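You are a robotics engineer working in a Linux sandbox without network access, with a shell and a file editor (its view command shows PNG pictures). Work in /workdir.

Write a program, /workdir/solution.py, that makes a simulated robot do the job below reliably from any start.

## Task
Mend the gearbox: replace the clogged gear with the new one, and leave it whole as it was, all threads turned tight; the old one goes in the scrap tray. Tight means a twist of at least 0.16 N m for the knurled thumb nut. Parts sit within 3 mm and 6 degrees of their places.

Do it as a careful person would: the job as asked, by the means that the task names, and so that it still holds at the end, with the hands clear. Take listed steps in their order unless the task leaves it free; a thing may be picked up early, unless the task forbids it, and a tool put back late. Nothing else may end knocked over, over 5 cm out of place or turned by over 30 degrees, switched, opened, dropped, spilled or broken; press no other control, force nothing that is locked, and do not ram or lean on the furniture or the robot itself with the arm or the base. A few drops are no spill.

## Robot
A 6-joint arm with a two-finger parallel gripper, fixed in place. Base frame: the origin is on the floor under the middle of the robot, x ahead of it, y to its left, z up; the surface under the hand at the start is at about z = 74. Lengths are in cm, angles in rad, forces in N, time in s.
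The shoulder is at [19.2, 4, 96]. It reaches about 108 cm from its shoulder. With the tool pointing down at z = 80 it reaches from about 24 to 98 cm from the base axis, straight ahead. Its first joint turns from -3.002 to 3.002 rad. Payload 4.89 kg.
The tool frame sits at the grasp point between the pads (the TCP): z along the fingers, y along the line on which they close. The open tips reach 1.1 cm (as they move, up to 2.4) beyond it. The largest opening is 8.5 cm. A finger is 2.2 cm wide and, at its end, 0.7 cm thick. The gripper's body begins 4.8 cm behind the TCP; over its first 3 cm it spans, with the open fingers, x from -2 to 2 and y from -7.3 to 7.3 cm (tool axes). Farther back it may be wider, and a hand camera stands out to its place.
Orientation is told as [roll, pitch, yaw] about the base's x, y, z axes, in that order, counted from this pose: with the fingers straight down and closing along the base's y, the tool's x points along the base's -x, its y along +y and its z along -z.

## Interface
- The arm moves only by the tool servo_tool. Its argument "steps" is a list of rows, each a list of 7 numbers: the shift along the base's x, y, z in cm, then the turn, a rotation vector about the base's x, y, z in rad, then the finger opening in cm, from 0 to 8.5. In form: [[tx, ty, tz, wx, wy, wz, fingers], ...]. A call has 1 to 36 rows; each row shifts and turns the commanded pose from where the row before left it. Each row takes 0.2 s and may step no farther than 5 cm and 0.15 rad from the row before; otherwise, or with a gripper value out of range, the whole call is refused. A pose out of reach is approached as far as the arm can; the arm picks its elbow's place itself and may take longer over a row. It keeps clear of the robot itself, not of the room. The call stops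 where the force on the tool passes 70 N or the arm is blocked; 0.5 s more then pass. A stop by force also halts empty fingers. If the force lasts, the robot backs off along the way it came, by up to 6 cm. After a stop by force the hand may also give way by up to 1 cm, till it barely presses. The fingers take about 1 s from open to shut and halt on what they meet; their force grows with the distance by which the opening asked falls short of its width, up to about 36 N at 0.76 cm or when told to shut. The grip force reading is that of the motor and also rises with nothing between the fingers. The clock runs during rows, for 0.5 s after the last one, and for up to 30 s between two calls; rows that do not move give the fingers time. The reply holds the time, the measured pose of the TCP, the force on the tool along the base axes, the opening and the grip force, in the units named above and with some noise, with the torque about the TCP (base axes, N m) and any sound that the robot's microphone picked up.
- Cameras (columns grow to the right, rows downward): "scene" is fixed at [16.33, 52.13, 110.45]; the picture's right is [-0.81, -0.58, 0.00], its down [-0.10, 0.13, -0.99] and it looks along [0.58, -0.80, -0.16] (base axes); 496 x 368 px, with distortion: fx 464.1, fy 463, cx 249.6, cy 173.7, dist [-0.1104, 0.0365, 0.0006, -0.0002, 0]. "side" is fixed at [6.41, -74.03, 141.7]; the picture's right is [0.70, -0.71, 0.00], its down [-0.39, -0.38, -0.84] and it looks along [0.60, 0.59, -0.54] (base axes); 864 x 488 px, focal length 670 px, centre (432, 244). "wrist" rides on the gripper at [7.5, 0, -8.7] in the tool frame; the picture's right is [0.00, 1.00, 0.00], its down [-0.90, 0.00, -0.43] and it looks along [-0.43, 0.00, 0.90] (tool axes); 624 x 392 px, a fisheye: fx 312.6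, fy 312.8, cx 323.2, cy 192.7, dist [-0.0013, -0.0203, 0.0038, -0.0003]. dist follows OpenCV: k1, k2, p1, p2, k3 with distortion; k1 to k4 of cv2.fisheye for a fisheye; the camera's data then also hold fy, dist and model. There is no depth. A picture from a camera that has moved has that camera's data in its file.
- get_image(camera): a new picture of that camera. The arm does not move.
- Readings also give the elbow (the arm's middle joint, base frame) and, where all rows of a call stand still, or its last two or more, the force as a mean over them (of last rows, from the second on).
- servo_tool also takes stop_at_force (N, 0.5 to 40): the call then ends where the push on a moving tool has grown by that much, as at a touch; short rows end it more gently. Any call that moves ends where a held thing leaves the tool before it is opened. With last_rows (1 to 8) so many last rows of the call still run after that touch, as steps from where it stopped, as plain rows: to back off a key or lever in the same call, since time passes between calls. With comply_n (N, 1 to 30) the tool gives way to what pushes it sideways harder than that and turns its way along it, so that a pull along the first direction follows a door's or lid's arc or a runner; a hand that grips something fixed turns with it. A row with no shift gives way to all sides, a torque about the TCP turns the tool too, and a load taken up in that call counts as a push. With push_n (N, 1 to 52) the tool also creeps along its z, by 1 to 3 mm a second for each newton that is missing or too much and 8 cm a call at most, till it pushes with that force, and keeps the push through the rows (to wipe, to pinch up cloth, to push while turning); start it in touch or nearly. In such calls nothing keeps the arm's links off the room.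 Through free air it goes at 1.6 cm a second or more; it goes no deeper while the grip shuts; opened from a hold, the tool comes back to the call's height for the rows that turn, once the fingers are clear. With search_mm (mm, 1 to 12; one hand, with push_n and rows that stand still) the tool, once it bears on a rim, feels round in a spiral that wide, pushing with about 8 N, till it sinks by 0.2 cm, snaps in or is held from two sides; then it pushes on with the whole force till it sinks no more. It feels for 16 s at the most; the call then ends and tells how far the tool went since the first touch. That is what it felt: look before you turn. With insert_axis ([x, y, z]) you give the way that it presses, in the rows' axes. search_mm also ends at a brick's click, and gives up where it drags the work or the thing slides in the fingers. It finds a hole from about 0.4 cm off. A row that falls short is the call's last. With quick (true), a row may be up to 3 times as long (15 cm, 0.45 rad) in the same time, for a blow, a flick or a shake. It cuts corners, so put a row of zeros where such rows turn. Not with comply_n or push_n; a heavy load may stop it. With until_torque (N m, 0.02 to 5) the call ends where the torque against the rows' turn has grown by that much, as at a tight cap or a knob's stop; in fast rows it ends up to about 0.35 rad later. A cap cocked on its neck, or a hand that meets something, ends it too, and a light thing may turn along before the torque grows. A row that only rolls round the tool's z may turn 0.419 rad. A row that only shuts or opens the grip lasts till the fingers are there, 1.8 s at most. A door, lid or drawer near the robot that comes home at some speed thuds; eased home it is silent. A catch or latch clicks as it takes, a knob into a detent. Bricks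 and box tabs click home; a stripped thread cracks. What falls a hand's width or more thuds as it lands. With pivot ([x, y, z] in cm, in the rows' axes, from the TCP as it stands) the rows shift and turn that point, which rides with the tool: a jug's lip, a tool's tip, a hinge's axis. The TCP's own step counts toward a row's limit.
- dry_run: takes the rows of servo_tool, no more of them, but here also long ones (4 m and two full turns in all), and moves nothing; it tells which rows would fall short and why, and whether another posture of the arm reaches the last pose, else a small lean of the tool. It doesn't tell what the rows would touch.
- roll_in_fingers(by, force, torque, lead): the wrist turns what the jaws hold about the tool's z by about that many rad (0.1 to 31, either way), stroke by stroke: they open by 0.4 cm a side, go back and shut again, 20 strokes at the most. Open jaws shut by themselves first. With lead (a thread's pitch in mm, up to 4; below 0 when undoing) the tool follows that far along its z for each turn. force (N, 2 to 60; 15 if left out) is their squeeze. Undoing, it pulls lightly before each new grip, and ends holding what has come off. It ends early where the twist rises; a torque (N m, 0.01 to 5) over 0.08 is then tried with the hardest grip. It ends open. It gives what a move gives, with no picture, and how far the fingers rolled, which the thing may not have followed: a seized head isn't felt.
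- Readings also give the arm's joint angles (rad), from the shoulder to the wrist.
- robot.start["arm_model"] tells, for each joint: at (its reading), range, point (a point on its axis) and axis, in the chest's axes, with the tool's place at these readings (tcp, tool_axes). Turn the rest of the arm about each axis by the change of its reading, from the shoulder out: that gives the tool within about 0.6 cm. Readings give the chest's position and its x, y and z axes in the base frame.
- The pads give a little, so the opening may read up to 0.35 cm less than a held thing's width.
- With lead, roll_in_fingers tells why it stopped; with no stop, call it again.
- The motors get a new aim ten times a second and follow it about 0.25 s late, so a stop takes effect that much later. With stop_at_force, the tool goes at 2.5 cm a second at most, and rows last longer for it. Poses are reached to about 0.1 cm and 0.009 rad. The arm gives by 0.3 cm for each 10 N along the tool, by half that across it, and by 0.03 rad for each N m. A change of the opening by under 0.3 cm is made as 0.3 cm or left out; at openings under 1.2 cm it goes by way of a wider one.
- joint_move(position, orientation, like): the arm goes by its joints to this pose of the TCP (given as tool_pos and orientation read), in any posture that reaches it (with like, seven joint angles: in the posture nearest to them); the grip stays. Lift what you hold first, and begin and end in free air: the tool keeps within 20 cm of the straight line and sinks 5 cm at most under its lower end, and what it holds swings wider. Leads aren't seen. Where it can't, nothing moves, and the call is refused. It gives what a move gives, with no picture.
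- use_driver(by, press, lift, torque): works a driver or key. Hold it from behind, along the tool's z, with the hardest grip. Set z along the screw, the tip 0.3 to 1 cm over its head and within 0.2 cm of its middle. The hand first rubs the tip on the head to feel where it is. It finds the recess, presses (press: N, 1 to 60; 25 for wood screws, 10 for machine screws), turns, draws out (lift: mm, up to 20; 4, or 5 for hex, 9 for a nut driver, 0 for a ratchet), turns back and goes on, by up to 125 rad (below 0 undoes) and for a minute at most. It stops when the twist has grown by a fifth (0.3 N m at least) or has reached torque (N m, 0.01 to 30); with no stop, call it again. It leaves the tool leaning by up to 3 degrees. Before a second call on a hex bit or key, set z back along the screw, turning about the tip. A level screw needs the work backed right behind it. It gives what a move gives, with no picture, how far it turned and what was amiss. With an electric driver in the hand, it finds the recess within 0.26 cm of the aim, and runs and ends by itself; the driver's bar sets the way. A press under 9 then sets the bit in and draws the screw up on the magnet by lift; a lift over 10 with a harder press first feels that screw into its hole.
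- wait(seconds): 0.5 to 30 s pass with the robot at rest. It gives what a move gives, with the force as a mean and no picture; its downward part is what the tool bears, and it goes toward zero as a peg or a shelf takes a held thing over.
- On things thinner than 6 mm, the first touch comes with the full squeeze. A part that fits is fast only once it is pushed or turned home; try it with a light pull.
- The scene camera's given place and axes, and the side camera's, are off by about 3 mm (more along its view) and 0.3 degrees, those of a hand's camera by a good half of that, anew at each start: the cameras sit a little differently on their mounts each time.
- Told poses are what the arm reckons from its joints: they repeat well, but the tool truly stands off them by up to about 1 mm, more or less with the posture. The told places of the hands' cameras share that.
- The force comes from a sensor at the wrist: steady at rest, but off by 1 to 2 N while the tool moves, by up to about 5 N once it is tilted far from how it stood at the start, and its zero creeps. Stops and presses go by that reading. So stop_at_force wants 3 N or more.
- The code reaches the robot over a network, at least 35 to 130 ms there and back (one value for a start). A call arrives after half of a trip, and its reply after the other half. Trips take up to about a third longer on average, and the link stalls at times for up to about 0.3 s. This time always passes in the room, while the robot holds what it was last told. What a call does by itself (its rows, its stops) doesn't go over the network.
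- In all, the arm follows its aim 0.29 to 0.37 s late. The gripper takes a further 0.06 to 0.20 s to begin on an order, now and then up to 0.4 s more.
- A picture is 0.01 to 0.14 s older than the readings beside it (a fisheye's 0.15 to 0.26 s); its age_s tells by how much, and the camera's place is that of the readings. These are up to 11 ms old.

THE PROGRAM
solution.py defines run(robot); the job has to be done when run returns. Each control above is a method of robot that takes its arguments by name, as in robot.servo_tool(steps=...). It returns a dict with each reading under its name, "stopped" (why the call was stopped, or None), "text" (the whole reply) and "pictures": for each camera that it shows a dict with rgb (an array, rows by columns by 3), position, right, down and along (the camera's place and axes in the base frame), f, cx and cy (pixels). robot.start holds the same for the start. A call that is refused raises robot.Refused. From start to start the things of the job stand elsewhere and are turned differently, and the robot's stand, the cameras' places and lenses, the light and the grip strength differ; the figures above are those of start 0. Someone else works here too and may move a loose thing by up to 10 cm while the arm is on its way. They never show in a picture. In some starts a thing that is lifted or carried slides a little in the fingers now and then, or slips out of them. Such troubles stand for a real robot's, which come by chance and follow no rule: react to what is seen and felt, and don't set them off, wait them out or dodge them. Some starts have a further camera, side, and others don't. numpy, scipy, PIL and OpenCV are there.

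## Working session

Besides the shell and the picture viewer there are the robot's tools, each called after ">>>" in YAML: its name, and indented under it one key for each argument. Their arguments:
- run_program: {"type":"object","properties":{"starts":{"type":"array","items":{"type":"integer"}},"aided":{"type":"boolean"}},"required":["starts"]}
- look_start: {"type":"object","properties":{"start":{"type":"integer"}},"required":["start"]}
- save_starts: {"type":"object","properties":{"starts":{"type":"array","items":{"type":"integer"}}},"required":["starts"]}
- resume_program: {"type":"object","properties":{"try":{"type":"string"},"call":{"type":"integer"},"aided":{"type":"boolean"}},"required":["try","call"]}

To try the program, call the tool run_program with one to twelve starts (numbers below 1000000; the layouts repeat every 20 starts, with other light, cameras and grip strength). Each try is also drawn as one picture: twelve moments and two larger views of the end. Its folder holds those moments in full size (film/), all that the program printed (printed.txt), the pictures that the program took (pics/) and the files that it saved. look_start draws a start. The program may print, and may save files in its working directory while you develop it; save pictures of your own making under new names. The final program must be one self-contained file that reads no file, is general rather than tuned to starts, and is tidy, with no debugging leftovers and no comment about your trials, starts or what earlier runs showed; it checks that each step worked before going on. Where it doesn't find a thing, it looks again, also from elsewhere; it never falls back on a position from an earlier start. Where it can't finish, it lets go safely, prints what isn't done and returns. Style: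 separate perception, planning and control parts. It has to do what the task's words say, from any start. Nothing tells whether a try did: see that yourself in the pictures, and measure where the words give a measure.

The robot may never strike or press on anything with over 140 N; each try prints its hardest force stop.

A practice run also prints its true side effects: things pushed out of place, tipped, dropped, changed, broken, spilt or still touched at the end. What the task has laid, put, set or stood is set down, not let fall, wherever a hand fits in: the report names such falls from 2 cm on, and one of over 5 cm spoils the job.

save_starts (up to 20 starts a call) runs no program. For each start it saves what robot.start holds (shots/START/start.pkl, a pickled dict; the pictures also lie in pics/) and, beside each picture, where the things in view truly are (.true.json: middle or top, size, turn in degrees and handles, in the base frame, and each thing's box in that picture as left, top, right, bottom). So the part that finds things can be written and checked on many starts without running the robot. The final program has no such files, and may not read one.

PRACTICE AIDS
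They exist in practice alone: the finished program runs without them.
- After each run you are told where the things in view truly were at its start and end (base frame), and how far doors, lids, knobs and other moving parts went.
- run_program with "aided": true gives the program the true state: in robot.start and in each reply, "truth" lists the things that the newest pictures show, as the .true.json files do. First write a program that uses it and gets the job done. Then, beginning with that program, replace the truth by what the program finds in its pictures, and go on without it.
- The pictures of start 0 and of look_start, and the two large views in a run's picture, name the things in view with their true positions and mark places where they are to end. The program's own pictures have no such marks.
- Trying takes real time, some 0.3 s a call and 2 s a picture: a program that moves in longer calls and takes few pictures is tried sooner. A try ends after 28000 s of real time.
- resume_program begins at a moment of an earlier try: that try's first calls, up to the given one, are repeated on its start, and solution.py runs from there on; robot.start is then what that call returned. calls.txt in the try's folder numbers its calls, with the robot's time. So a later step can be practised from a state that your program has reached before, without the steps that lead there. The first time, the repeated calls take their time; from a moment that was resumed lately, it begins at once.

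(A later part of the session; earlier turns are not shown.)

```bash
cd /workdir && cat src/e_job.py
```

```text
class Lookout:
    """Takes the hand camera to where it sees things, and enters them in the scene."""

    def __init__(self, arm, scene):
        self.arm, self.scene, self.mount = arm, scene, Mount()
        self.survey = []

    def travel(self, target):
        """Up, across and down to a pose, clear of everything on the table."""
        arm, safe = self.arm, crossing_height(self.scene, self.arm.aim, target)
        if length((target - arm.aim)[:2, 3]) > 1.5 or length(turn_between(arm.aim, target)) > 0.3:
            for pose in (arm.aim, target):
                above = overhead(self.scene, pose, safe)
                if above[2, 3] > pose[2, 3] + 0.3:
                    arm.move(above)
        arm.move(target)

    def look(self, tool=None):
        """A view from this pose, or else from where the hand is."""
        arm, scene = self.arm, self.scene
        if tool is not None:
            if scene.held is None:
                arm.opening = OPEN
            self.travel(tool)
        hand = Body(hand_shape(round(arm.width, 1)), arm.pose)
        carried = [scene.held.at(arm.pose @ scene.grasp.grip)] if scene.held else []
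        view = View(arm.picture(), self.mount, hand, carried)
        scene.map.update(view, scene.level, scene.bodies())
        return view

    def find_gearbox(self):
        """Looks over the table until the gearbox shows, then measures it from all round."""
        scene, shape = self.scene, self.scene.gearbox_shape()
        overviews = [upright_tool((x, y, scene.level + 36)) for x in (58, 75) for y in (-15, 20, -50)]
        for tool in [None, *overviews]:
            view = self.look(tool)
            for point in suspects(view, shape, GREEN, [], scene.level):
                seen = seen_on_table(view, shape, GREEN, attitudes([0], 1), scene.level, [], point)
                if seen and seen.edges > 0.8 and self.measure_gearbox(Body(shape, seen.pose)):
                    return
        raise Failure("the gearbox wasn't found")

    def measure_gearbox(self, body):
        """Fits the gearbox, and the camera's mount with it, to views from several sides."""
        scene, views = self.scene, []
        for back, height, heading in ((0, 34, 0), (0, 18, -1.6), (2, 18, 1.6), (0, 18, 0)):
            offset = transform(level_pose(0, 0, 0, heading), (-back, 0, height))
            views.append(self.look(upright_tool(body.pose[:3, 3] + offset, heading)))
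            body = body._replace(pose=fit_pose(views, body, [], (0.7, 0.7, 0.7, 1e-4, 1e-4, 0.05),
                                               reaches=(8, 5, 3, 2), learn=len(views) > 1))
            if edge_support(views[-1:], body, []) < 0.7:
                return False
            scene.frame, scene.level = body.pose, body.pose[2, 3]
        self.survey = views
        return True

    def adopt_level(self, level):
        """Brings the camera's mount into line with the height at which the table was felt."""
        scene = self.scene
        body = Body(scene.gearbox_shape(), raised(scene.frame, level - scene.level))
        scene.frame = fit_pose(self.survey, body, [], (0.3, 0.3, 0.01, 1e-4, 1e-4, 0.02), learn=True)
        scene.level = scene.frame[2, 3]

    def on_seat(self, view, part, rises):
        """The best sighting of a part on its studs or shaft, about one of these heights over its seat."""
        seat, others = self.scene.seat_of(part), self.scene.bodies(without=part)
        return max((sighting([view], part.at(raised(seat, rise)), others, spread=ON_STUDS) for rise in rises),
                   key=lambda seen: seen.edges)

    def over_seat(self, part):
        """Looks for the part anywhere on its studs or shaft; gives the sighting and if it is seated."""
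        scene, kind, seat = self.scene, part.kind, self.scene.seat_of(part)
        view = self.look(upright_tool((*seat[:2, 3], scene.level + TRAVEL_HEIGHT), yaw_of(seat) + kind.seat_yaw))
        seen = self.on_seat(view, part, np.arange(0, kind.entry - part.seat[2, 3] + 0.3, 0.7))
        return seen, (seen.pose - seat)[2, 3] < (0.7 if kind is NUT_KIND else 0.4)

    def in_fingers(self):
        """Whether the held part still sits in the fingers as it was taken."""
        view = self.look()
        (expected,), view.carried = view.carried, ()
        seen = sighting([view], expected, self.scene.bodies(), spread=IN_FINGERS, axes=view.hand.pose[:3, :3])
        slide = middle_of(expected._replace(pose=seen.pose)) - middle_of(expected)
        sight = unit(middle_of(expected) - view.eye)
        # Its distance from the camera is judged less surely than its place in the picture.
        return (convincing(seen) and length(slide - 0.5 * (slide @ sight) * sight) < 0.2
                and length(turn_between(expected.pose, seen.pose)) < 0.06)

    def leads(self, view, part, near, radius):
        """The points within the radius at which the view may show the part, the near and low first."""
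        scene = self.scene
        points = suspects(view, part.kind.shape, part.kind.paint, scene.bodies(without=part), scene.level)
        return sorted((point for point in points if length((point - near)[:2]) < radius
                       and scene.map.skyline[scene.map.under(point)] < 5),
                      key=lambda point: length((point - near)[:2]) + point[2])

    def spot(self, view, part, near, radius):
        """The best sighting of the part standing upright on the table within the radius, or None."""
        kind, scene = part.kind, self.scene
        seen = [seen_on_table(view, kind.shape, kind.paint, attitudes([0], kind.symmetry), scene.level,
                              scene.bodies(without=part), point)
                for point in self.leads(view, part, near, radius)[:5]]
        return max(filter(None, seen), key=merit, default=None)

    def close_view(self, part, point, heading=0.0):
        """A view of a point where the part may lie, or None if the hand can't get there."""
        heights = (TRAVEL_HEIGHT - 1, 22, 32) if part is self.scene.tray else (6, 9, 12, 16, 22)
        tool = plan_look(self.scene, point, heights, heading)
        return None if tool is None else self.look(tool)

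    def confirm(self, part):
        """Looks closely at where the part should be; it may turn out to stand near by."""
        for _ in range(4):
            middle = part.middle
            view = self.close_view(part, middle)
            if view is None:
                return False
            seen = sighting([view], part.at(part.pose), self.scene.bodies(without=part))
            if seen.edges < 0.85 or not convincing(seen):
                rival = self.spot(view, part, middle, 14)
                if rival and (not convincing(seen) or rival.edges > seen.edges + 0.08):
                    seen = rival
            as_placed = part.lies_as_placed(seen.pose)
            if not convincing(seen) or (seen.edges < 0.72 and not as_placed):
                return False
            part.pose = part.placed if as_placed else seen.pose
            if length(part.middle - middle) < 1.2:
                return True
        return False

    def forget_displaced(self, views, point):
        """Gives up, and returns, the parts near a point that are no longer seen where they were."""
        scene = self.scene
        displaced = [part for part in scene.parts if part.pose is not None and part is not scene.tray
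                     and length(part.middle - point) < 8
                     and edge_support(views, part.at(part.pose), scene.bodies(without=part)) < 0.35]
        for part in displaced:
            part.last_place, part.pose = part.middle, None
        return displaced

    def inspect(self, part, point):
        """Looks at a point from three sides and tells whether the part lies there, in whatever way.

        Parts that it may have hit in falling are found anew in the same views."""
        scene, first = self.scene, self.close_view(part, point)
        leads = sorted(self.leads(first, part, point, 7) if first else [], key=lambda lead: length(lead - point))
        if leads and part is scene.tray:
            seen = self.spot(first, part, point, 7)
            part.pose = seen.pose if seen else None
        elif leads:
            views = [first, *filter(None, [self.close_view(part, leads[0], heading) for heading in (-1.7, 1.7)])]
            displaced = self.forget_displaced(views, leads[0])
            for sought, place in [(part, leads[0]), *[(other, other.last_place) for other in displaced]]:
                seen = seen_anyhow(views, sought.kind, scene.level, scene.bodies(without=sought), place)
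                sought.pose = seen.pose if seen else None
        return part.pose is not None

    def locate(self, part):
        """Finds a loose part: where it should be, back on its seat, or anywhere round that place."""
        scene = self.scene
        if part.pose is not None:
            part.last_place = part.middle
            if self.confirm(part):
                return
        part.pose = None
        if part.seat is not None and length((part.last_place - scene.seat_of(part)[:3, 3])[:2]) < 3:
            seen, seated = self.over_seat(part)
            if seen.edges > 0.75 and seated:
                part.mounted = True
                raise Setback("it lies on its seat")
            if seen.edges > 0.75:
                part.pose = seen.pose
                return
        for _ in range(2):
            tried = []
            for tool in viewpoints(scene, part.last_place):
                leads = [point for point in self.leads(self.look(tool), part, part.last_place, 60)
                         if all(length((point - other)[:2]) > 2.5 for other in tried)]
                for point in leads[:3]:
                    tried.append(point)
                    if self.inspect(part, point):
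                        return
        raise Failure(f"the {part.name} wasn't found")


class Job:
    """The steps of the repair."""

    ATTEMPTS, STROKE_RISE = 8, 0.09
    TIGHT, AMPLY_TIGHT = 0.21, 0.25  # in N m: 0.16 is asked, and the readings are noisy

    def __init__(self, robot):
        self.arm, self.scene = Arm(robot), Scene()
        self.lookout = Lookout(self.arm, self.scene)
        self.travel = self.lookout.travel
        old_gear, *others = self.scene.stack
        self.steps = ([("find the things", self.survey, None)]
                      + [(f"take off the {part.name}", self.remove, part) for part in others[::-1]]
                      + [("scrap the clogged gear", self.try_to_scrap, old_gear)]
                      + [(f"fit the {part.name}", self.fit, part) for part in [self.scene.new_gear, *others]]
                      + [("see that the clogged gear is in the tray", self.scrap, old_gear)])

    def do(self):
        while self.steps:
            title, action, part = self.steps[0]
            self.persist(title, action, part)
            self.steps.pop(0)
        self.withdraw()

    def persist(self, title, action, part):
        for _ in range(self.ATTEMPTS):
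            try:
                return action(part)
            except Dropped as trouble:
                print(f"{title}: {trouble}")
                self.note_drop()
            except Setback as trouble:
                print(f"{title}: {trouble}")
                if self.scene.held is None or self.scene.held.mounted:
                    self.scene.held = None
                    self.arm.open(min(OPEN, self.arm.width + SLACK))
        raise Failure(f"no success in {self.ATTEMPTS} attempts")

    def note_drop(self):
        part = self.scene.held
        part.mounted, part.pose, part.last_place = False, None, self.arm.pose[:3, 3]
        part.placed = self.arm.pose @ self.scene.grasp.grip
        self.let_go()

    def withdraw(self):
        self.arm.move(overhead(self.scene, self.arm.aim, 28))

    # ---- finding the things

    def survey(self, _):
        scene, lookout = self.scene, self.lookout
        lookout.find_gearbox()
        lookout.adopt_level(self.feel_table())
        for part in (scene.tray, scene.new_gear):
            part.last_place = scene.frame[:3, 3]
            seen = next(filter(None, (lookout.spot(view, part, part.last_place, 45)
                                      for view in lookout.survey[::-1])), None)
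            if seen:
                part.pose = seen.pose
            else:
                lookout.locate(part)

    def feel_table(self):
        """Touches a bare spot with the fingertips and returns the table's height."""
        arm, scene, opening = self.arm, self.scene, 2.4
        nut = scene.stack[-1]
        tool = plan_parking(scene, nut, usual_grasp(nut.kind, np.eye(4), 0), np.eye(4))
        if tool is None:
            raise Failure("there is no free spot on the table")
        touch = scene.level + tip_reach(opening)
        arm.opening = opening
        self.travel(raised(tool, touch + 1.0 - tool[2, 3]))
        if not arm.feel(touch - 1.0, 3, step=0.08):
            raise Setback("the table wasn't felt")
        level = arm.height - tip_reach(opening)
        arm.move(raised(arm.aim, 2))
        return level

    # ---- taking and setting down

    def close_on(self, part, grasp):
        """Brings the open fingers down round a part and grips it."""
        arm, scene, tool, along = self.arm, self.scene, grasp.tool, along_pads(grasp.tool)
        above = shifted(tool, np.clip(arm.height - tool[2, 3], 2.5, 5.0) * along)
        if part.mounted:
            above = raised(tool, scene.level + TRAVEL_HEIGHT - 1 - tool[2, 3])
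        arm.opening = grasp.opening
        self.travel(above)
        if abs(arm.width - grasp.opening) > 0.35:
            arm.follow([arm.aim] * 5)
        if arm.feel(tool[2, 3], 6, step=0.4, along=along) and arm.height > tool[2, 3] + 0.25:
            raise Setback("the fingers met something on their way down")
        arm.grip(grasp.width)
        # The fingers centre the part along the line on which they close, but not across it.
        miss = (arm.pose - tool)[:3, 3] @ tool[:3, 0]
        scene.held, scene.grasp = part, grasp._replace(grip=shifted(grasp.grip, (-miss, 0, 0)))

    def put_back(self, reason):
        self.arm.feel(self.scene.grasp.tool[2, 3], 4)
        self.let_go()
        raise Setback(reason)

    def lift(self, height):
        """Draws the held part straight up, off whatever it sits on."""
        if self.arm.feel(height, 15, step=0.4):
            self.put_back("it didn't come free")

    def let_go(self):
        self.scene.held = None
        self.arm.open(self.scene.grasp.opening)

    def separate(self, part):
        """Lifts a mounted part a little and checks that those under it stay where they are."""
        scene, rise = self.scene, 1.1
        self.lift(self.arm.aim[2, 3] + rise)
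        part.mounted = False
        if part.kind is WHEEL_KIND:
            for angle in (0.2, -0.4, 0.2):
                self.arm.spin(angle)
        view = self.lookout.look()
        for under in [other for other in scene.parts if other.mounted][-2:]:
            seen = self.lookout.on_seat(view, under, (0, rise))
            if convincing(seen) and (seen.pose - scene.seat_of(under))[2, 3] > 0.6 * rise:
                part.mounted = True
                self.put_back(f"the {under.name} came up with it")

    def take_off(self, part):
        scene, kind = self.scene, part.kind
        self.close_on(part, usual_grasp(kind, scene.seat_of(part), kind.seat_yaw))
        if kind is NUT_KIND:
            self.unscrew()
        else:
            self.separate(part)
        part.mounted = True
        self.lift(scene.level + kind.entry + kind.height + 0.6)
        part.mounted = False

    def take(self, part, grasp):
        """Grips a loose part and lifts it; one that lies on the gearbox is lifted over the studs."""
        scene = self.scene
        self.close_on(part, grasp)
        on_gearbox = length((part.middle - scene.frame[:3, 3])[:2]) < 9
        rise = scene.level + STUD_TOP + 0.6 - bottom_of(part.at(part.pose)) if on_gearbox else 0
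        self.lift(self.arm.height + max(rise, 1.0))
        part.pose = None

    def take_by_plan(self, part, plans):
        """Takes a loose part by the best of the plans, or else just as it lies; gives its next attitude."""
        as_it_lies = [(cost, grasp, part.pose) for cost, grasp in free_grasps(self.scene, part)]
        for options in (plans, as_it_lies):
            for grasp, attitude in reachable(self.scene, part, options):
                self.take(part, grasp)
                return attitude
        self.drag_free(part)
        raise Setback("it had to be drawn into the open first")

    def drag_free(self, part):
        """Draws a part away from its neighbours with the fingertips."""
        arm, plan = self.arm, plan_drag(self.scene, part)
        if plan is None:
            raise Failure(f"the fingers can't get at the {part.name}")
        tool, shift = plan
        arm.opening = 0.0
        self.travel(raised(tool, 3))
        if arm.feel(tool[2, 3] - 0.8, 4):
            arm.follow([raised(arm.aim, -0.25)] * 3)
            arm.follow([shifted(arm.aim, share * shift) for share in np.linspace(0.05, 1, 20)], stop_at_force=30)
        arm.move(raised(arm.aim, 3))
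        part.last_place, part.pose = part.middle + shift, None

    def turn_over(self, part):
        """Turns a part upright, or a step nearer to that, on a roomy spot of the table."""
        arm, scene = self.arm, self.scene
        attitude = self.take_by_plan(part, turnings(scene, part))
        if abs((attitude @ inverse(scene.grasp.grip))[2, 1]) < 0.02:
            scene.grasp = scene.grasp._replace(opening=OPEN)
        sideways = bearing_of(upright_tool(scene.frame[:3, 3])) + np.array([2, -2, 1, -1, 3, -3, 0]) * np.pi / 4
        self.set_down(plan_parking(scene, part, scene.grasp, attitude, sideways, distance=22))
        arm.move(arm.aim @ pose_of((0, 0, -4)), step=1.0)
        part.last_place, part.pose = part.middle, None

    def pick_up(self, part):
        """Takes a loose part in the usual grasp, after standing it upright if need be."""
        for _ in range(7):
            self.lookout.locate(part)
            part.keep_direction()
            grasp = plan_upright_grasp(self.scene, part) if part.upright else None
            if grasp is not None:
                return self.take(part, grasp)
            self.turn_over(part)
        raise Failure(f"the {part.name} can't be stood upright")

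    def set_down(self, tool):
        """Lowers the held part till it is felt to rest, near this pose of the hand, and lets go."""
        arm, part = self.arm, self.scene.held
        if tool is None:
            raise Failure("there is no free spot on the table")
        self.travel(raised(tool, 3.5))
        if not (arm.feel(tool[2, 3] + 0.8, 4, step=0.4) or arm.feel(tool[2, 3] - 2.0, 3.5)):
            raise Setback("nothing was felt under it")
        part.pose = part.placed = shifted(tool, (*(arm.pose - tool)[:2, 3], 0)) @ self.scene.grasp.grip
        self.let_go()

    def park(self):
        """Sets the held part on a free spot of the table, the same way up as it was taken."""
        scene, grasp = self.scene, self.scene.grasp
        self.set_down(plan_parking(scene, scene.held, grasp, grasp.tool @ grasp.grip, (0, -QUARTER, QUARTER)))

    def remove(self, part):
        if part.mounted:
            self.take_off(part)
        for _ in range(4):
            if self.scene.held:
                self.park()
            self.lookout.locate(part)
            if self.scene.is_parked(part):
                return
            self.pick_up(part)
        raise Setback("it doesn't stay where it is set down")

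    def try_to_scrap(self, part):
        """A clogged gear that has got lost doesn't hold up the repair; it is sought again at the end."""
        try:
            self.scrap(part)
        except Failure as trouble:
            if part.mounted or self.scene.held:
                raise
            print(f"For now, {trouble}.")

    def scrap(self, part):
        scene, locate = self.scene, self.lookout.locate
        if part.mounted:
            self.take_off(part)
        for _ in range(4):
            locate(scene.tray)
            if scene.held:
                tool = upright_tool(0 * UP, wrap(yaw_of(scene.tray.pose), HALF))
                floor = transform(scene.tray.pose, (0, 0, TRAY_FLOOR))
                self.set_down(resting(part.at(tool @ scene.grasp.grip), floor) @ inverse(scene.grasp.grip))
            else:
                locate(part)
                if scene.is_in_tray(part):
                    return
                self.take_by_plan(part, [])
        raise Setback("it isn't in the tray")

    # ---- building up

    def press_home(self, tool):
        """Slides the held part down to its seat and tells whether it got there."""
        arm, part, home = self.arm, self.scene.held, tool[2, 3]
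        entry = home + part.kind.entry - part.seat[2, 3]
        twists = [0.05, -0.1, 0.15, -0.125, 0.05] if part.kind is WHEEL_KIND else [0, 0]
        for attempt, twist in enumerate(twists + [None]):
            if not arm.feel(home - 0.6, 4 + min(2 * attempt, 6) * (twist == 0)):
                return False
            if arm.height < home + 0.22:
                return True
            if arm.height > entry - 0.45 or twist is None:
                return False
            if twist:
                arm.move(turned(raised(arm.aim, 0.35), twist * UP))
        return False

    def insert(self, part):
        """Brings the held part onto its studs or shaft; if it won't go, a little to each side is tried."""
        arm, kind = self.arm, part.kind
        tool = seated_tool(self.scene, part, self.scene.grasp.grip)
        above = raised(tool, kind.entry - part.seat[2, 3] + 1.2)
        for offset in spiral((0.15, 0.3)):
            self.travel(shifted(above, offset))
            if not self.lookout.in_fingers():
                raise Setback("it has shifted in the fingers")
            if (self.start_thread if kind is NUT_KIND else self.press_home)(shifted(tool, offset)):
                part.mounted = True
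                return
            arm.feel(above[2, 3], 15, step=0.4)
        raise Setback("it didn't go on")

    def fit(self, part):
        scene = self.scene
        if not part.mounted:
            if scene.held:
                self.park()
            self.pick_up(part)
            self.insert(part)
        elif part.kind is NUT_KIND:
            self.close_on(part, usual_grasp(part.kind, scene.seat_of(part), 0))
        if part.kind is NUT_KIND:
            self.tighten()
        self.let_go()
        self.check_seat(part)

    def check_seat(self, part):
        arm, scene = self.arm, self.scene
        arm.move(overhead(scene, arm.aim))
        seen, seated = self.lookout.over_seat(part)
        if seen.edges < 0.5 or not seated:
            part.mounted, part.last_place = False, scene.seat_of(part)[:3, 3]
            raise Setback("it isn't seated")

    # ---- the threads

    def regrip(self, roll, height):
        """Takes the nut anew, with the wrist at this roll and the hand at this height."""
        arm, part = self.arm, self.scene.held
        self.let_go()
        arm.spin(arm.roll - roll, np.array([*self.scene.seat_of(part)[:2, 3], height]) - arm.aim[:3, 3])
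        arm.grip(self.scene.grasp.width)
        self.scene.held = part

    def follows_pull(self):
        """Pulls lightly at the nut and tells whether it came along."""
        arm = self.arm
        arm.settle_aim()
        before = arm.height
        arm.follow([raised(arm.aim, 0.15), raised(arm.aim, 0.3), raised(arm.aim, 0.3)])
        if arm.height > before + 0.15:
            return True
        arm.follow([raised(arm.aim, -0.3)])
        return False

    def unscrew(self):
        arm, seated = self.arm, self.scene.grasp.tool[2, 3]
        for stroke in range(14):
            self.regrip(arm.ROLL_LIMIT, seated + self.STROKE_RISE * min(stroke, 6))
            arm.spin(arm.roll + arm.ROLL_LIMIT, self.STROKE_RISE * UP)
            if self.follows_pull():
                return
        self.let_go()
        raise Setback("the nut doesn't come off")

    def start_thread(self, tool):
        """Sets the nut on its stud, gives it a turn and tells whether the thread has taken."""
        arm = self.arm
        arm.spin(arm.roll + arm.ROLL_LIMIT)
        if not arm.feel(tool[2, 3] - 0.2, 4, step=0.1) or arm.height > tool[2, 3] + 1.2:
            return False
        arm.follow([raised(arm.aim, -0.12)])
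        arm.spin(arm.roll - arm.ROLL_LIMIT, -self.STROKE_RISE * UP)
        return not self.follows_pull()

    def tighten(self):
        arm = self.arm
        seated = self.scene.seat_of(self.scene.held)[2, 3] + NUT_KIND.height
        for stroke in range(1, 14):
            self.regrip(-arm.ROLL_LIMIT, seated + self.STROKE_RISE * max(6 - stroke, 0))
            stopped = arm.spin(arm.roll - arm.ROLL_LIMIT, -self.STROKE_RISE * UP, until_torque=0.12)
            if stopped and self.draw_tight():
                return
        self.let_go()
        raise Setback("the nut doesn't get tight")

    def draw_tight(self):
        """Turns the nut on in small steps and tells whether its twist has become high enough.

        The highest readings count: the nut stays where they left it when the fingers slide on."""
        arm, twists = self.arm, [0.0]
        for step in range(10):
            if arm.roll >= arm.ROLL_LIMIT or (step == 5 and twists[-1] < 0.11):
                return False
            arm.spin(-0.15)
            twists = sorted([*twists, arm.twist])
            if np.mean(twists[-2:]) >= self.AMPLY_TIGHT:
                return True
        return np.mean(twists[-3:]) >= self.TIGHT

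    def give_up(self, reason):
        """Sets down what the hand holds, lifts the hand clear and tells what is left to do."""
        try:
            if self.scene.held and not self.scene.held.mounted:
                self.park()
            self.arm.open(min(OPEN, self.arm.width + SLACK))
            self.withdraw()
        except (Setback, Failure, self.arm.robot.Refused) as trouble:
            print(f"The hand couldn't be cleared: {trouble}.")
        print(f"Stopped: {reason}. Not done: {', '.join(title for title, _, _ in self.steps)}.")


def run(robot):
    job = Job(robot)
    try:
        job.do()
        print("The gearbox is mended.")
    except (Setback, Failure, robot.Refused) as reason:
        job.give_up(reason)
```

```bash
cd /workdir && cat src/a_models.py
```

```text
"""Mends the extruder gearbox: strips it, swaps the clogged gear and builds it up again.

Lengths are in cm, angles in rad, forces in N. A pose is a 4 x 4 matrix in the base frame.
"""
from collections import namedtuple
from functools import cached_property, lru_cache
from itertools import product

import cv2
import numpy as np
from scipy import ndimage
from scipy.spatial import ConvexHull
from scipy.spatial.transform import Rotation


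# ======================================================================================
# Geometry and the shapes of the things
# ======================================================================================

def pose_of(position=(0, 0, 0), turn=(0, 0, 0)):
    """The pose with this position and this rotation vector."""
    pose = np.eye(4)
    pose[:3, :3] = Rotation.from_rotvec(np.array(turn, float)).as_matrix()
    pose[:3, 3] = position
    return pose


def level_pose(x, y, z, yaw=0.0):
    return pose_of((x, y, z), (0, 0, yaw))


def shifted(pose, shift):
    return pose_of(shift) @ pose


def raised(pose, height):
    return shifted(pose, (0, 0, height))


def turned(pose, turn, pivot=None):
    """The pose turned by a rotation vector about a pivot, or else about its own origin."""
    pivot = pose[:3, 3] if pivot is None else pivot
    return pose_of(pivot, turn) @ shifted(pose, -pivot)


def inverse(pose):
    return np.linalg.inv(pose)


def transform(pose, points):
    return np.asarray(points, float) @ pose[:3, :3].T + pose[:3, 3]


def turn_between(start, end):
    return Rotation.from_matrix(end[:3, :3] @ start[:3, :3].T).as_rotvec()


def yaw_of(pose):
    return np.arctan2(pose[1, 0], pose[0, 0])


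def tilt_of(pose):
    return np.arccos(np.clip(pose[2, 2], -1, 1))


def lean_of(pose):
    """The least turn that brings a z that points straight down to this pose's z."""
    return (np.pi - tilt_of(pose)) * unit(np.cross(pose[:3, 2], (0, 0, 1)) + 1e-12)


def wrap(angle, period=2 * np.pi):
    return (angle + period / 2) % period - period / 2


def length(vector):
    return float(np.linalg.norm(vector))


def unit(vector):
    return np.asarray(vector) / length(vector)


UP = np.array([0.0, 0.0, 1.0])
FINGERS_DOWN = pose_of(turn=(0, np.pi, 0))
QUARTER, HALF = np.pi / 2, np.pi
NOMINAL_TABLE, OPEN = 74.0, 8.5
SLACK = 1.1  # by how much the fingers stand wider than a part on their way to it
TRAVEL_HEIGHT = 17.5  # of the TCP over the table: whatever the hand carries clears the gearbox

TABLE, HAND, BORE, GREEN, ORANGE, BLACK, BRASS, RED, CLOGGED, WHITE, SILVER, STEEL = range(12)
END_FACE = 100  # added to the paint where the flat end of a cylinder is lit unlike its side

Solid = namedtuple("Solid", "round x y half_x half_y bottom top paint sharp")


def box(x, y, half_x, half_y, bottom, top, paint, sharp=True):
    return Solid(False, x, y, half_x, half_y, bottom, top, paint, sharp)


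def cylinder(x, y, radius, bottom, top, paint, sharp=True):
    return Solid(True, x, y, radius, radius, bottom, top, paint, sharp)


def circle_points(x, y, z, radius, spacing):
    angle = np.linspace(0, 2 * np.pi, max(20, int(2 * np.pi * radius / spacing)), endpoint=False)
    cos, sin, zero = np.cos(angle), np.sin(angle), np.zeros_like(angle)
    return np.c_[x + radius * cos, y + radius * sin, z + zero, -sin, cos, zero]


def line_points(start, end, spacing):
    start, span = np.array(start, float), np.subtract(end, start)
    count = max(1, int(length(span) / spacing))
    share = (np.arange(count)[:, None] + 1) / (count + 1)
    return np.c_[start + share * span, np.tile(span / length(span), (count, 1))]


def circle_crossing(origin, rays, x, y, radius):
    """Where each ray enters and leaves each endless upright cylinder."""
    dx, dy = origin[0] - x, origin[1] - y
    square = rays[:, :1] ** 2 + rays[:, 1:2] ** 2
    middle = -(rays[:, :1] * dx + rays[:, 1:2] * dy) / square
    gap = middle ** 2 - (dx ** 2 + dy ** 2 - radius ** 2) / square
    half = np.where(gap > 0, np.sqrt(np.abs(gap)), -1e6)
    return middle - half, middle + half


class Shape:
    """A union of boxes and upright cylinders, with upright bores (x, y, radius) through it."""

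    EDGE_SPACING = 0.16

    def __init__(self, solids, bores=()):
        self.solids, self.bores = solids, np.array(bores, float).reshape(-1, 3)
        self.low = np.array([(s.x - s.half_x, s.y - s.half_y, s.bottom) for s in solids])
        self.high = np.array([(s.x + s.half_x, s.y + s.half_y, s.top) for s in solids])
        self.round = np.array([s.round for s in solids])
        self.paints = np.array([s.paint for s in solids])
        self.sharp = np.array([s.sharp for s in solids])
        self.centre = (self.low.min(0) + self.high.max(0)) / 2
        self.size = self.high.max(0) - self.low.min(0)
        self.faceted = self.round & np.isin(self.paints, (BRASS, WHITE, SILVER))

    def distances(self, points):
        """The signed distance of each point from each solid."""
        offset = np.abs(points[:, None] - (self.low + self.high) / 2)
        half = (self.high - self.low) / 2
        beyond = offset - half
        radial = np.hypot(offset[..., 0], offset[..., 1]) - half[:, 0]
        beyond[:, self.round, :2] = np.stack([radial, np.full_like(radial, -1e3)], -1)[:, self.round]
        return np.linalg.norm(np.maximum(beyond, 0), axis=2) + np.minimum(beyond.max(2), 0)

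    def edges_of(self, s):
        """Points and tangents along the edges of one solid."""
        step = self.EDGE_SPACING
        if s.round:
            return np.vstack([circle_points(s.x, s.y, z, s.half_x, step) for z in (s.bottom, s.top)])
        corners = [(s.x + i * s.half_x, s.y + j * s.half_y)
                   for i, j in ((-1, -1), (1, -1), (1, 1), (-1, 1))]
        lines = [(*corner, z, 0, 0, 1) for corner in corners for z in (s.bottom, s.top)]
        for first, second in zip(corners, corners[1:] + corners[:1]):
            lines += [line_points((*first, z), (*second, z), step) for z in (s.bottom, s.top)]
            lines.append(line_points((*first, s.bottom), (*first, s.top), step))
        return np.vstack(lines)

    def exposed(self, edges, index):
        """Those edge points of a solid that no other solid covers."""
        others = np.delete(self.distances(edges[:, :3]), index, axis=1)
        return edges[(others > -0.01).all(1)]

    @cached_property
    def skeleton(self):
        """Points along the edges of all solids."""
        return np.vstack([self.edges_of(s) for s in self.solids])[:, :3]

    @cached_property
    def filling(self):
        """Points that are spread evenly through the inside."""
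        points = self.centre + self.size * np.random.default_rng(0).uniform(-0.5, 0.5, (3000, 3))
        return points[self.distances(points).min(1) < 0]

    @cached_property
    def hull(self):
        """The outermost points, which are enough to tell how low the shape reaches in any pose."""
        return self.skeleton[ConvexHull(self.skeleton).vertices]

    @cached_property
    def edges(self):
        """Points and tangents along all sharp edges."""
        found = [self.exposed(self.edges_of(s), i) for i, s in enumerate(self.solids) if s.sharp]
        for x, y, radius in self.bores:
            pierced = [s for s in self.solids if abs(x - s.x) < s.half_x and abs(y - s.y) < s.half_y]
            for z in (min(s.bottom for s in pierced), max(s.top for s in pierced)):
                found.append(circle_points(x, y, z, radius, self.EDGE_SPACING / 3))
        return np.vstack(found)

    def outlines(self, eye):
        """The sharp edges together with the flanks of the cylinders as seen from the eye."""
        found = [self.edges]
        for s in self.solids:
            distance = np.hypot(eye[0] - s.x, eye[1] - s.y)
            if s.round and s.sharp and distance > 1.2 * s.half_x:
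                for side in (-1, 1):
                    angle = np.arctan2(eye[1] - s.y, eye[0] - s.x) + side * np.arccos(s.half_x / distance)
                    foot = (s.x + s.half_x * np.cos(angle), s.y + s.half_x * np.sin(angle))
                    found.append(line_points((*foot, s.bottom), (*foot, s.top), self.EDGE_SPACING))
        return np.vstack(found)

    def cast(self, origin, rays):
        """The depth, the paint and the solid that each ray meets first; a miss is infinitely deep."""
        rays = np.where(np.abs(rays) < 1e-9, 1e-9, rays)
        first, second = (self.low - origin) / rays[:, None], (self.high - origin) / rays[:, None]
        near, far = np.minimum(first, second), np.maximum(first, second)
        if self.round.any():
            middle = (self.low + self.high)[self.round] / 2
            radius = (self.high - self.low)[self.round, 0] / 2
            near[:, self.round, 0], far[:, self.round, 0] = circle_crossing(
                origin, rays, middle[:, 0], middle[:, 1], radius)
        paint = self.paints + END_FACE * (self.faceted & (near.argmax(2) == 2))
        near, far = near.max(2), far.min(2)
        for bore in self.bores:
            enter, leave = circle_crossing(origin, rays, *bore)
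            inside = (near > enter) & (near < leave)
            near = np.where(inside, leave, near)
            paint = np.where(inside & (paint != BLACK), BORE, paint)
        depth = np.where((near < far) & (near > 0), near, np.inf)
        nearest = np.arange(len(rays)), depth.argmin(1)
        return depth[nearest], paint[nearest], nearest[1]


Body = namedtuple("Body", "shape pose")


def joined(bodies):
    """One shape from bodies that are only shifted against each other; bores are left out."""
    solids = []
    for shape, pose in bodies:
        x, y, z = pose[:3, 3]
        solids += [s._replace(x=s.x + x, y=s.y + y, bottom=s.bottom + z, top=s.top + z)
                   for s in shape.solids]
    return Shape(solids)


def middle_of(body):
    return transform(body.pose, body.shape.centre)


def bottom_of(body):
    return transform(body.pose, body.shape.hull)[:, 2].min()


def clearance(points, bodies):
    """The distance of each point from the nearest of the bodies; below zero inside of one."""
    return np.min([np.full(len(points), np.inf)]
                  + [body.shape.distances(transform(inverse(body.pose), points)).min(1) for body in bodies], axis=0)


def resting(body, spot):
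    """The body's pose, shifted so that its middle is over the spot and it rests on that level."""
    middle = middle_of(body)
    return shifted(body.pose, (spot[0] - middle[0], spot[1] - middle[1], spot[2] - bottom_of(body)))


# Heights on the gearbox count from the table; x runs through both studs, y towards the pinion.
STUDS = (-4.2, 4.2)
PLATE_TOP, PINION_TOP, SHAFT_TOP, STUD_TOP = 5.8, 8.3, 9.2, 10.85

FRAME = Shape(
    [box(0, 1.0, 6.12, 5.93, 0, 1.05, STEEL),
     box(0, 1.05, 4.2, 3.6, 1.05, 5.05, STEEL, sharp=False),
     box(0, 1.1, 5.32, 4.42, 5.05, PLATE_TOP, GREEN),
     cylinder(0, 3.15, 0.9, 7.2, PINION_TOP, BRASS, sharp=False),
     cylinder(0, 3.15, 0.25, PLATE_TOP, 7.2, STEEL, sharp=False),
     cylinder(0, 0, 0.25, PLATE_TOP, SHAFT_TOP, STEEL, sharp=False)]
    + [cylinder(x, 0, 0.245, PLATE_TOP, 10.65, STEEL) for x in STUDS])

NEW_GEAR = Shape([cylinder(0, 0, 0.885, 0, 1.4, BRASS)], [(0, 0, 0.27)])

OLD_GEAR = Shape([cylinder(0, 0, 0.885, 0, 1.4, CLOGGED)], [(0, 0, 0.27)])

GUIDE = Shape(
    [box(x, 0, 1.745, 1.38, 0, 1.73, ORANGE) for x in (-2.915, 2.915)]
    + [cylinder(x, 0, 0.785, 0, 1.73, ORANGE) for x in STUDS]
    + [cylinder(0, 0, 1.39, 1.47, 1.73, ORANGE), box(0, -1.71, 1.14, 1.16, 1.47, 1.73, ORANGE),
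       box(-4.95, -0.95, 0.3, 0.2, 0.5, 0.9, WHITE, sharp=False)],
    [(x, 0, 0.29) for x in STUDS] + [(0, 0, 0.33)])

WHEEL = Shape(
    [cylinder(0, 0, 2.5, 0, 0.75, WHITE, sharp=False), cylinder(0, 0, 0.9, 0.75, 1.75, WHITE)],
    [(0, 0, 0.275)])

COVER = Shape(
    [box(0, 0, 3.57, 2.67, 1.86, 2.12, GREEN), box(0, 0, 1.2, 2.7, 1.2, 2.1, GREEN, sharp=False)]
    + [box(x, 0, 0.46, 1.36, 0, 2.12, GREEN) for x in STUDS]
    + [cylinder(x, 0, 0.785, 0, 2.12, GREEN) for x in STUDS],
    [(x, 0, 0.29) for x in STUDS])

FAN = Shape(
    [box(0, 0, 1.99, 1.99, 0.25, 1.35, BLACK), box(0, 0, 3.7, 1.09, 0, 0.25, BLACK)]
    + [cylinder(x, 0, 1.09, 0, 0.25, BLACK) for x in STUDS],
    [(x, 0, 0.27) for x in STUDS])

NUT = Shape([cylinder(0, 0, 1.18, 1.38, 2.47, SILVER), cylinder(0, 0, 0.6, 0, 1.38, SILVER)],
            [(0, 0, 0.255)])

TRAY_FLOOR = 0.4
TRAY = Shape(
    [box(0, 0, 4.45, 5.5, 0, TRAY_FLOOR, RED)]
    + [box(x, 0, 0.175, 5.5, 0, 2.95, RED) for x in (-4.275, 4.275)]
    + [box(0, y, 4.45, 0.2, 0, 2.95, RED) for y in (-5.3, 5.3)]
    + [box(x, 0, 0.22, 5.43, 2.55, 2.92, RED) for x in (-4.62, 4.62)]
    + [box(0, y, 4.36, 0.46, 2.05, 2.75, RED) for y in (-5.9, 5.9)]
    + [box(x, 0, 0.01, 3.9, 0.4, 2.1, STEEL, sharp=False) for x in (-4.46, 4.46)])


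# How a part is held: the middle between the pads in the part's frame, the width there, and the
# axis of the part along which the fingers close (None for any way across a round part).
Hold = namedtuple("Hold", "point width axis")

# holds: the first is the usual one, with the TCP `height` over the part's foot. symmetry: how
# often the part repeats in one turn. seat_yaw: the hand's yaw against the gearbox at the seat.
# entry: the top of what the part slides onto. leans: the turns about x in which it can rest.
# landings: the tilts at which it may be let go on its way to standing upright.
Kind = namedtuple("Kind", "shape paint holds height symmetry seat_yaw entry leans landings")

ROUND, TIPPING_FLAT = 64, (0, 0.5, 0.8, 1.05)
NEW_GEAR_KIND = Kind(NEW_GEAR, BRASS, [Hold((0, 0, 0.7), 1.78, None), Hold((0, 0, 0.7), 1.4, 2)],
                     2.65, ROUND, 1.05, SHAFT_TOP, (0, QUARTER), (0, 0.4))
OLD_GEAR_KIND = NEW_GEAR_KIND._replace(shape=OLD_GEAR, paint=CLOGGED)
GUIDE_KIND = Kind(GUIDE, ORANGE, [Hold((x, y, 0.87), width, axis)
                                  for y, width, axis in ((0, 2.8, 1), (0, 1.73, 2), (-0.7, 1.73, 2))
                                  for x in (2.4, -2.4)],
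                  3.0, 1, 0, STUD_TOP, (0, HALF, -QUARTER, QUARTER), TIPPING_FLAT)
WHEEL_KIND = Kind(WHEEL, WHITE, [Hold((0, 0, 1.3), 1.8, None), Hold((0, 0, 0.38), 5.05, None)],
                  3.35, 32, 0, SHAFT_TOP, (0, HALF, 2.6), (*TIPPING_FLAT, 1.23))
COVER_KIND = Kind(COVER, GREEN, [Hold((0, 0, 1.65), 5.4, 1)]
                  + [Hold((x, 0, 1.06), width, axis) for width, axis in ((2.72, 1), (2.12, 2)) for x in STUDS],
                  3.4, 2, 0, STUD_TOP, (0, HALF, QUARTER), TIPPING_FLAT)
FAN_KIND = Kind(FAN, BLACK, [Hold((0, 0, 0.75), 4.0, 1), Hold((0, 0, 0.68), 1.35, 2)]
                + [Hold((x, 0, 0.12), 2.18, 1) for x in (-3.7, 3.7)],
                2.5, 2, 0, STUD_TOP, (0, HALF, QUARTER), TIPPING_FLAT)
NUT_KIND = Kind(NUT, SILVER, [Hold((0, 0, 1.92), 2.35, None), Hold((0, 0, 0.55), 1.2, None),
                              Hold((0, 0, 1.23), 2.47, 2)],
                3.75, ROUND, 0, STUD_TOP, (0, HALF, QUARTER, 1.17), (0, QUARTER))
TRAY_KIND = Kind(TRAY, RED, [], None, 2, None, None, (0,), ())

# From the bottom up: each part's name, kind and seat on the gearbox.
STACK = [("clogged gear", OLD_GEAR_KIND, (0, 0, PLATE_TOP)),
         ("filament guide", GUIDE_KIND, (0, 0, PLATE_TOP)),
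         ("large gear", WHEEL_KIND, (0, 0, 7.55)),
         ("gear cover", COVER_KIND, (0, 0, 7.55)),
         ("fan bracket", FAN_KIND, (0, 0, 9.7)),
         ("first thumb nut", NUT_KIND, (STUDS[1], 0, 10.0)),
         ("second thumb nut", NUT_KIND, (STUDS[0], 0, 10.0))]


def attitudes(leans, symmetry):
    """Rotations, some 15 degrees apart, that cover the ways in which a thing can rest."""
    found = []
    for lean in leans:
        span = 2 * np.pi / (symmetry if np.isclose(lean % HALF, 0) else 1)
        found += [level_pose(0, 0, 0, yaw) @ pose_of(turn=(lean, 0, 0)) for yaw in np.arange(0, span, 0.262)]
    return found


def any_attitudes(symmetry):
    """Rotations that are spread over all that there are."""
    turns = Rotation.random(max(900 // symmetry, 160), random_state=0).as_rotvec()
    return [pose_of(turn=turn) for turn in turns]


def tip_reach(opening):
    """How far the fingertips reach beyond the TCP at this opening."""
    return float(np.interp(opening, [0, 2.4, 4, 5.5, 7, 8.5], [2.41, 2.39, 2.24, 1.99, 1.6, 1.07]))


@lru_cache(maxsize=None)
def hand_shape(opening):
    """The fingers, their links and the gripper's body in the tool frame."""
    tip, half = tip_reach(opening), opening / 2
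    solids = [box(0, 0, 2.2, 7.3, -7.8, -4.6, HAND)]
    for side in (-1, 1):
        inner = min(half, 0.6 * half + 0.8) - 0.1
        solids += [box(0, side * (half + 0.36), 1.16, 0.42, tip - 3.9, tip + 0.05, HAND),
                   box(0, side * (half + 1.1), 1.1, 0.45, tip - 3.9, tip - 0.75, HAND)]
        for outer, back, front in ((3.8 + 0.82 * half, tip - 5.2, tip - 3.5), (5 + 0.54 * half, -5, tip - 5.2)):
            solids.append(box(0, side * (inner + outer) / 2, 2.0, (outer - inner) / 2, back, front, HAND))
    return Shape(solids)


WRIST = Shape([cylinder(0, 0, 4.6, -depth - 3, -depth, HAND) for depth in np.arange(7.8, 30, 3)]
              + [box(7.5, 0, 2.0, 2.4, -12.5, -7.6, HAND), box(-5, 0, 1.2, 2.2, -14, -9, HAND)])
JOINT = Shape([cylinder(0, 0, 6, -6, 6, HAND)])
SHOULDER, ARM_OFFSET = np.array([6.0, 0.0, 96.0]), 13.4  # the arm works in a plane beside this point
WRIST_DEPTH, WRIST_LINK = 24.2, 10.0  # from the TCP to the last joint, and from there to the one before
```

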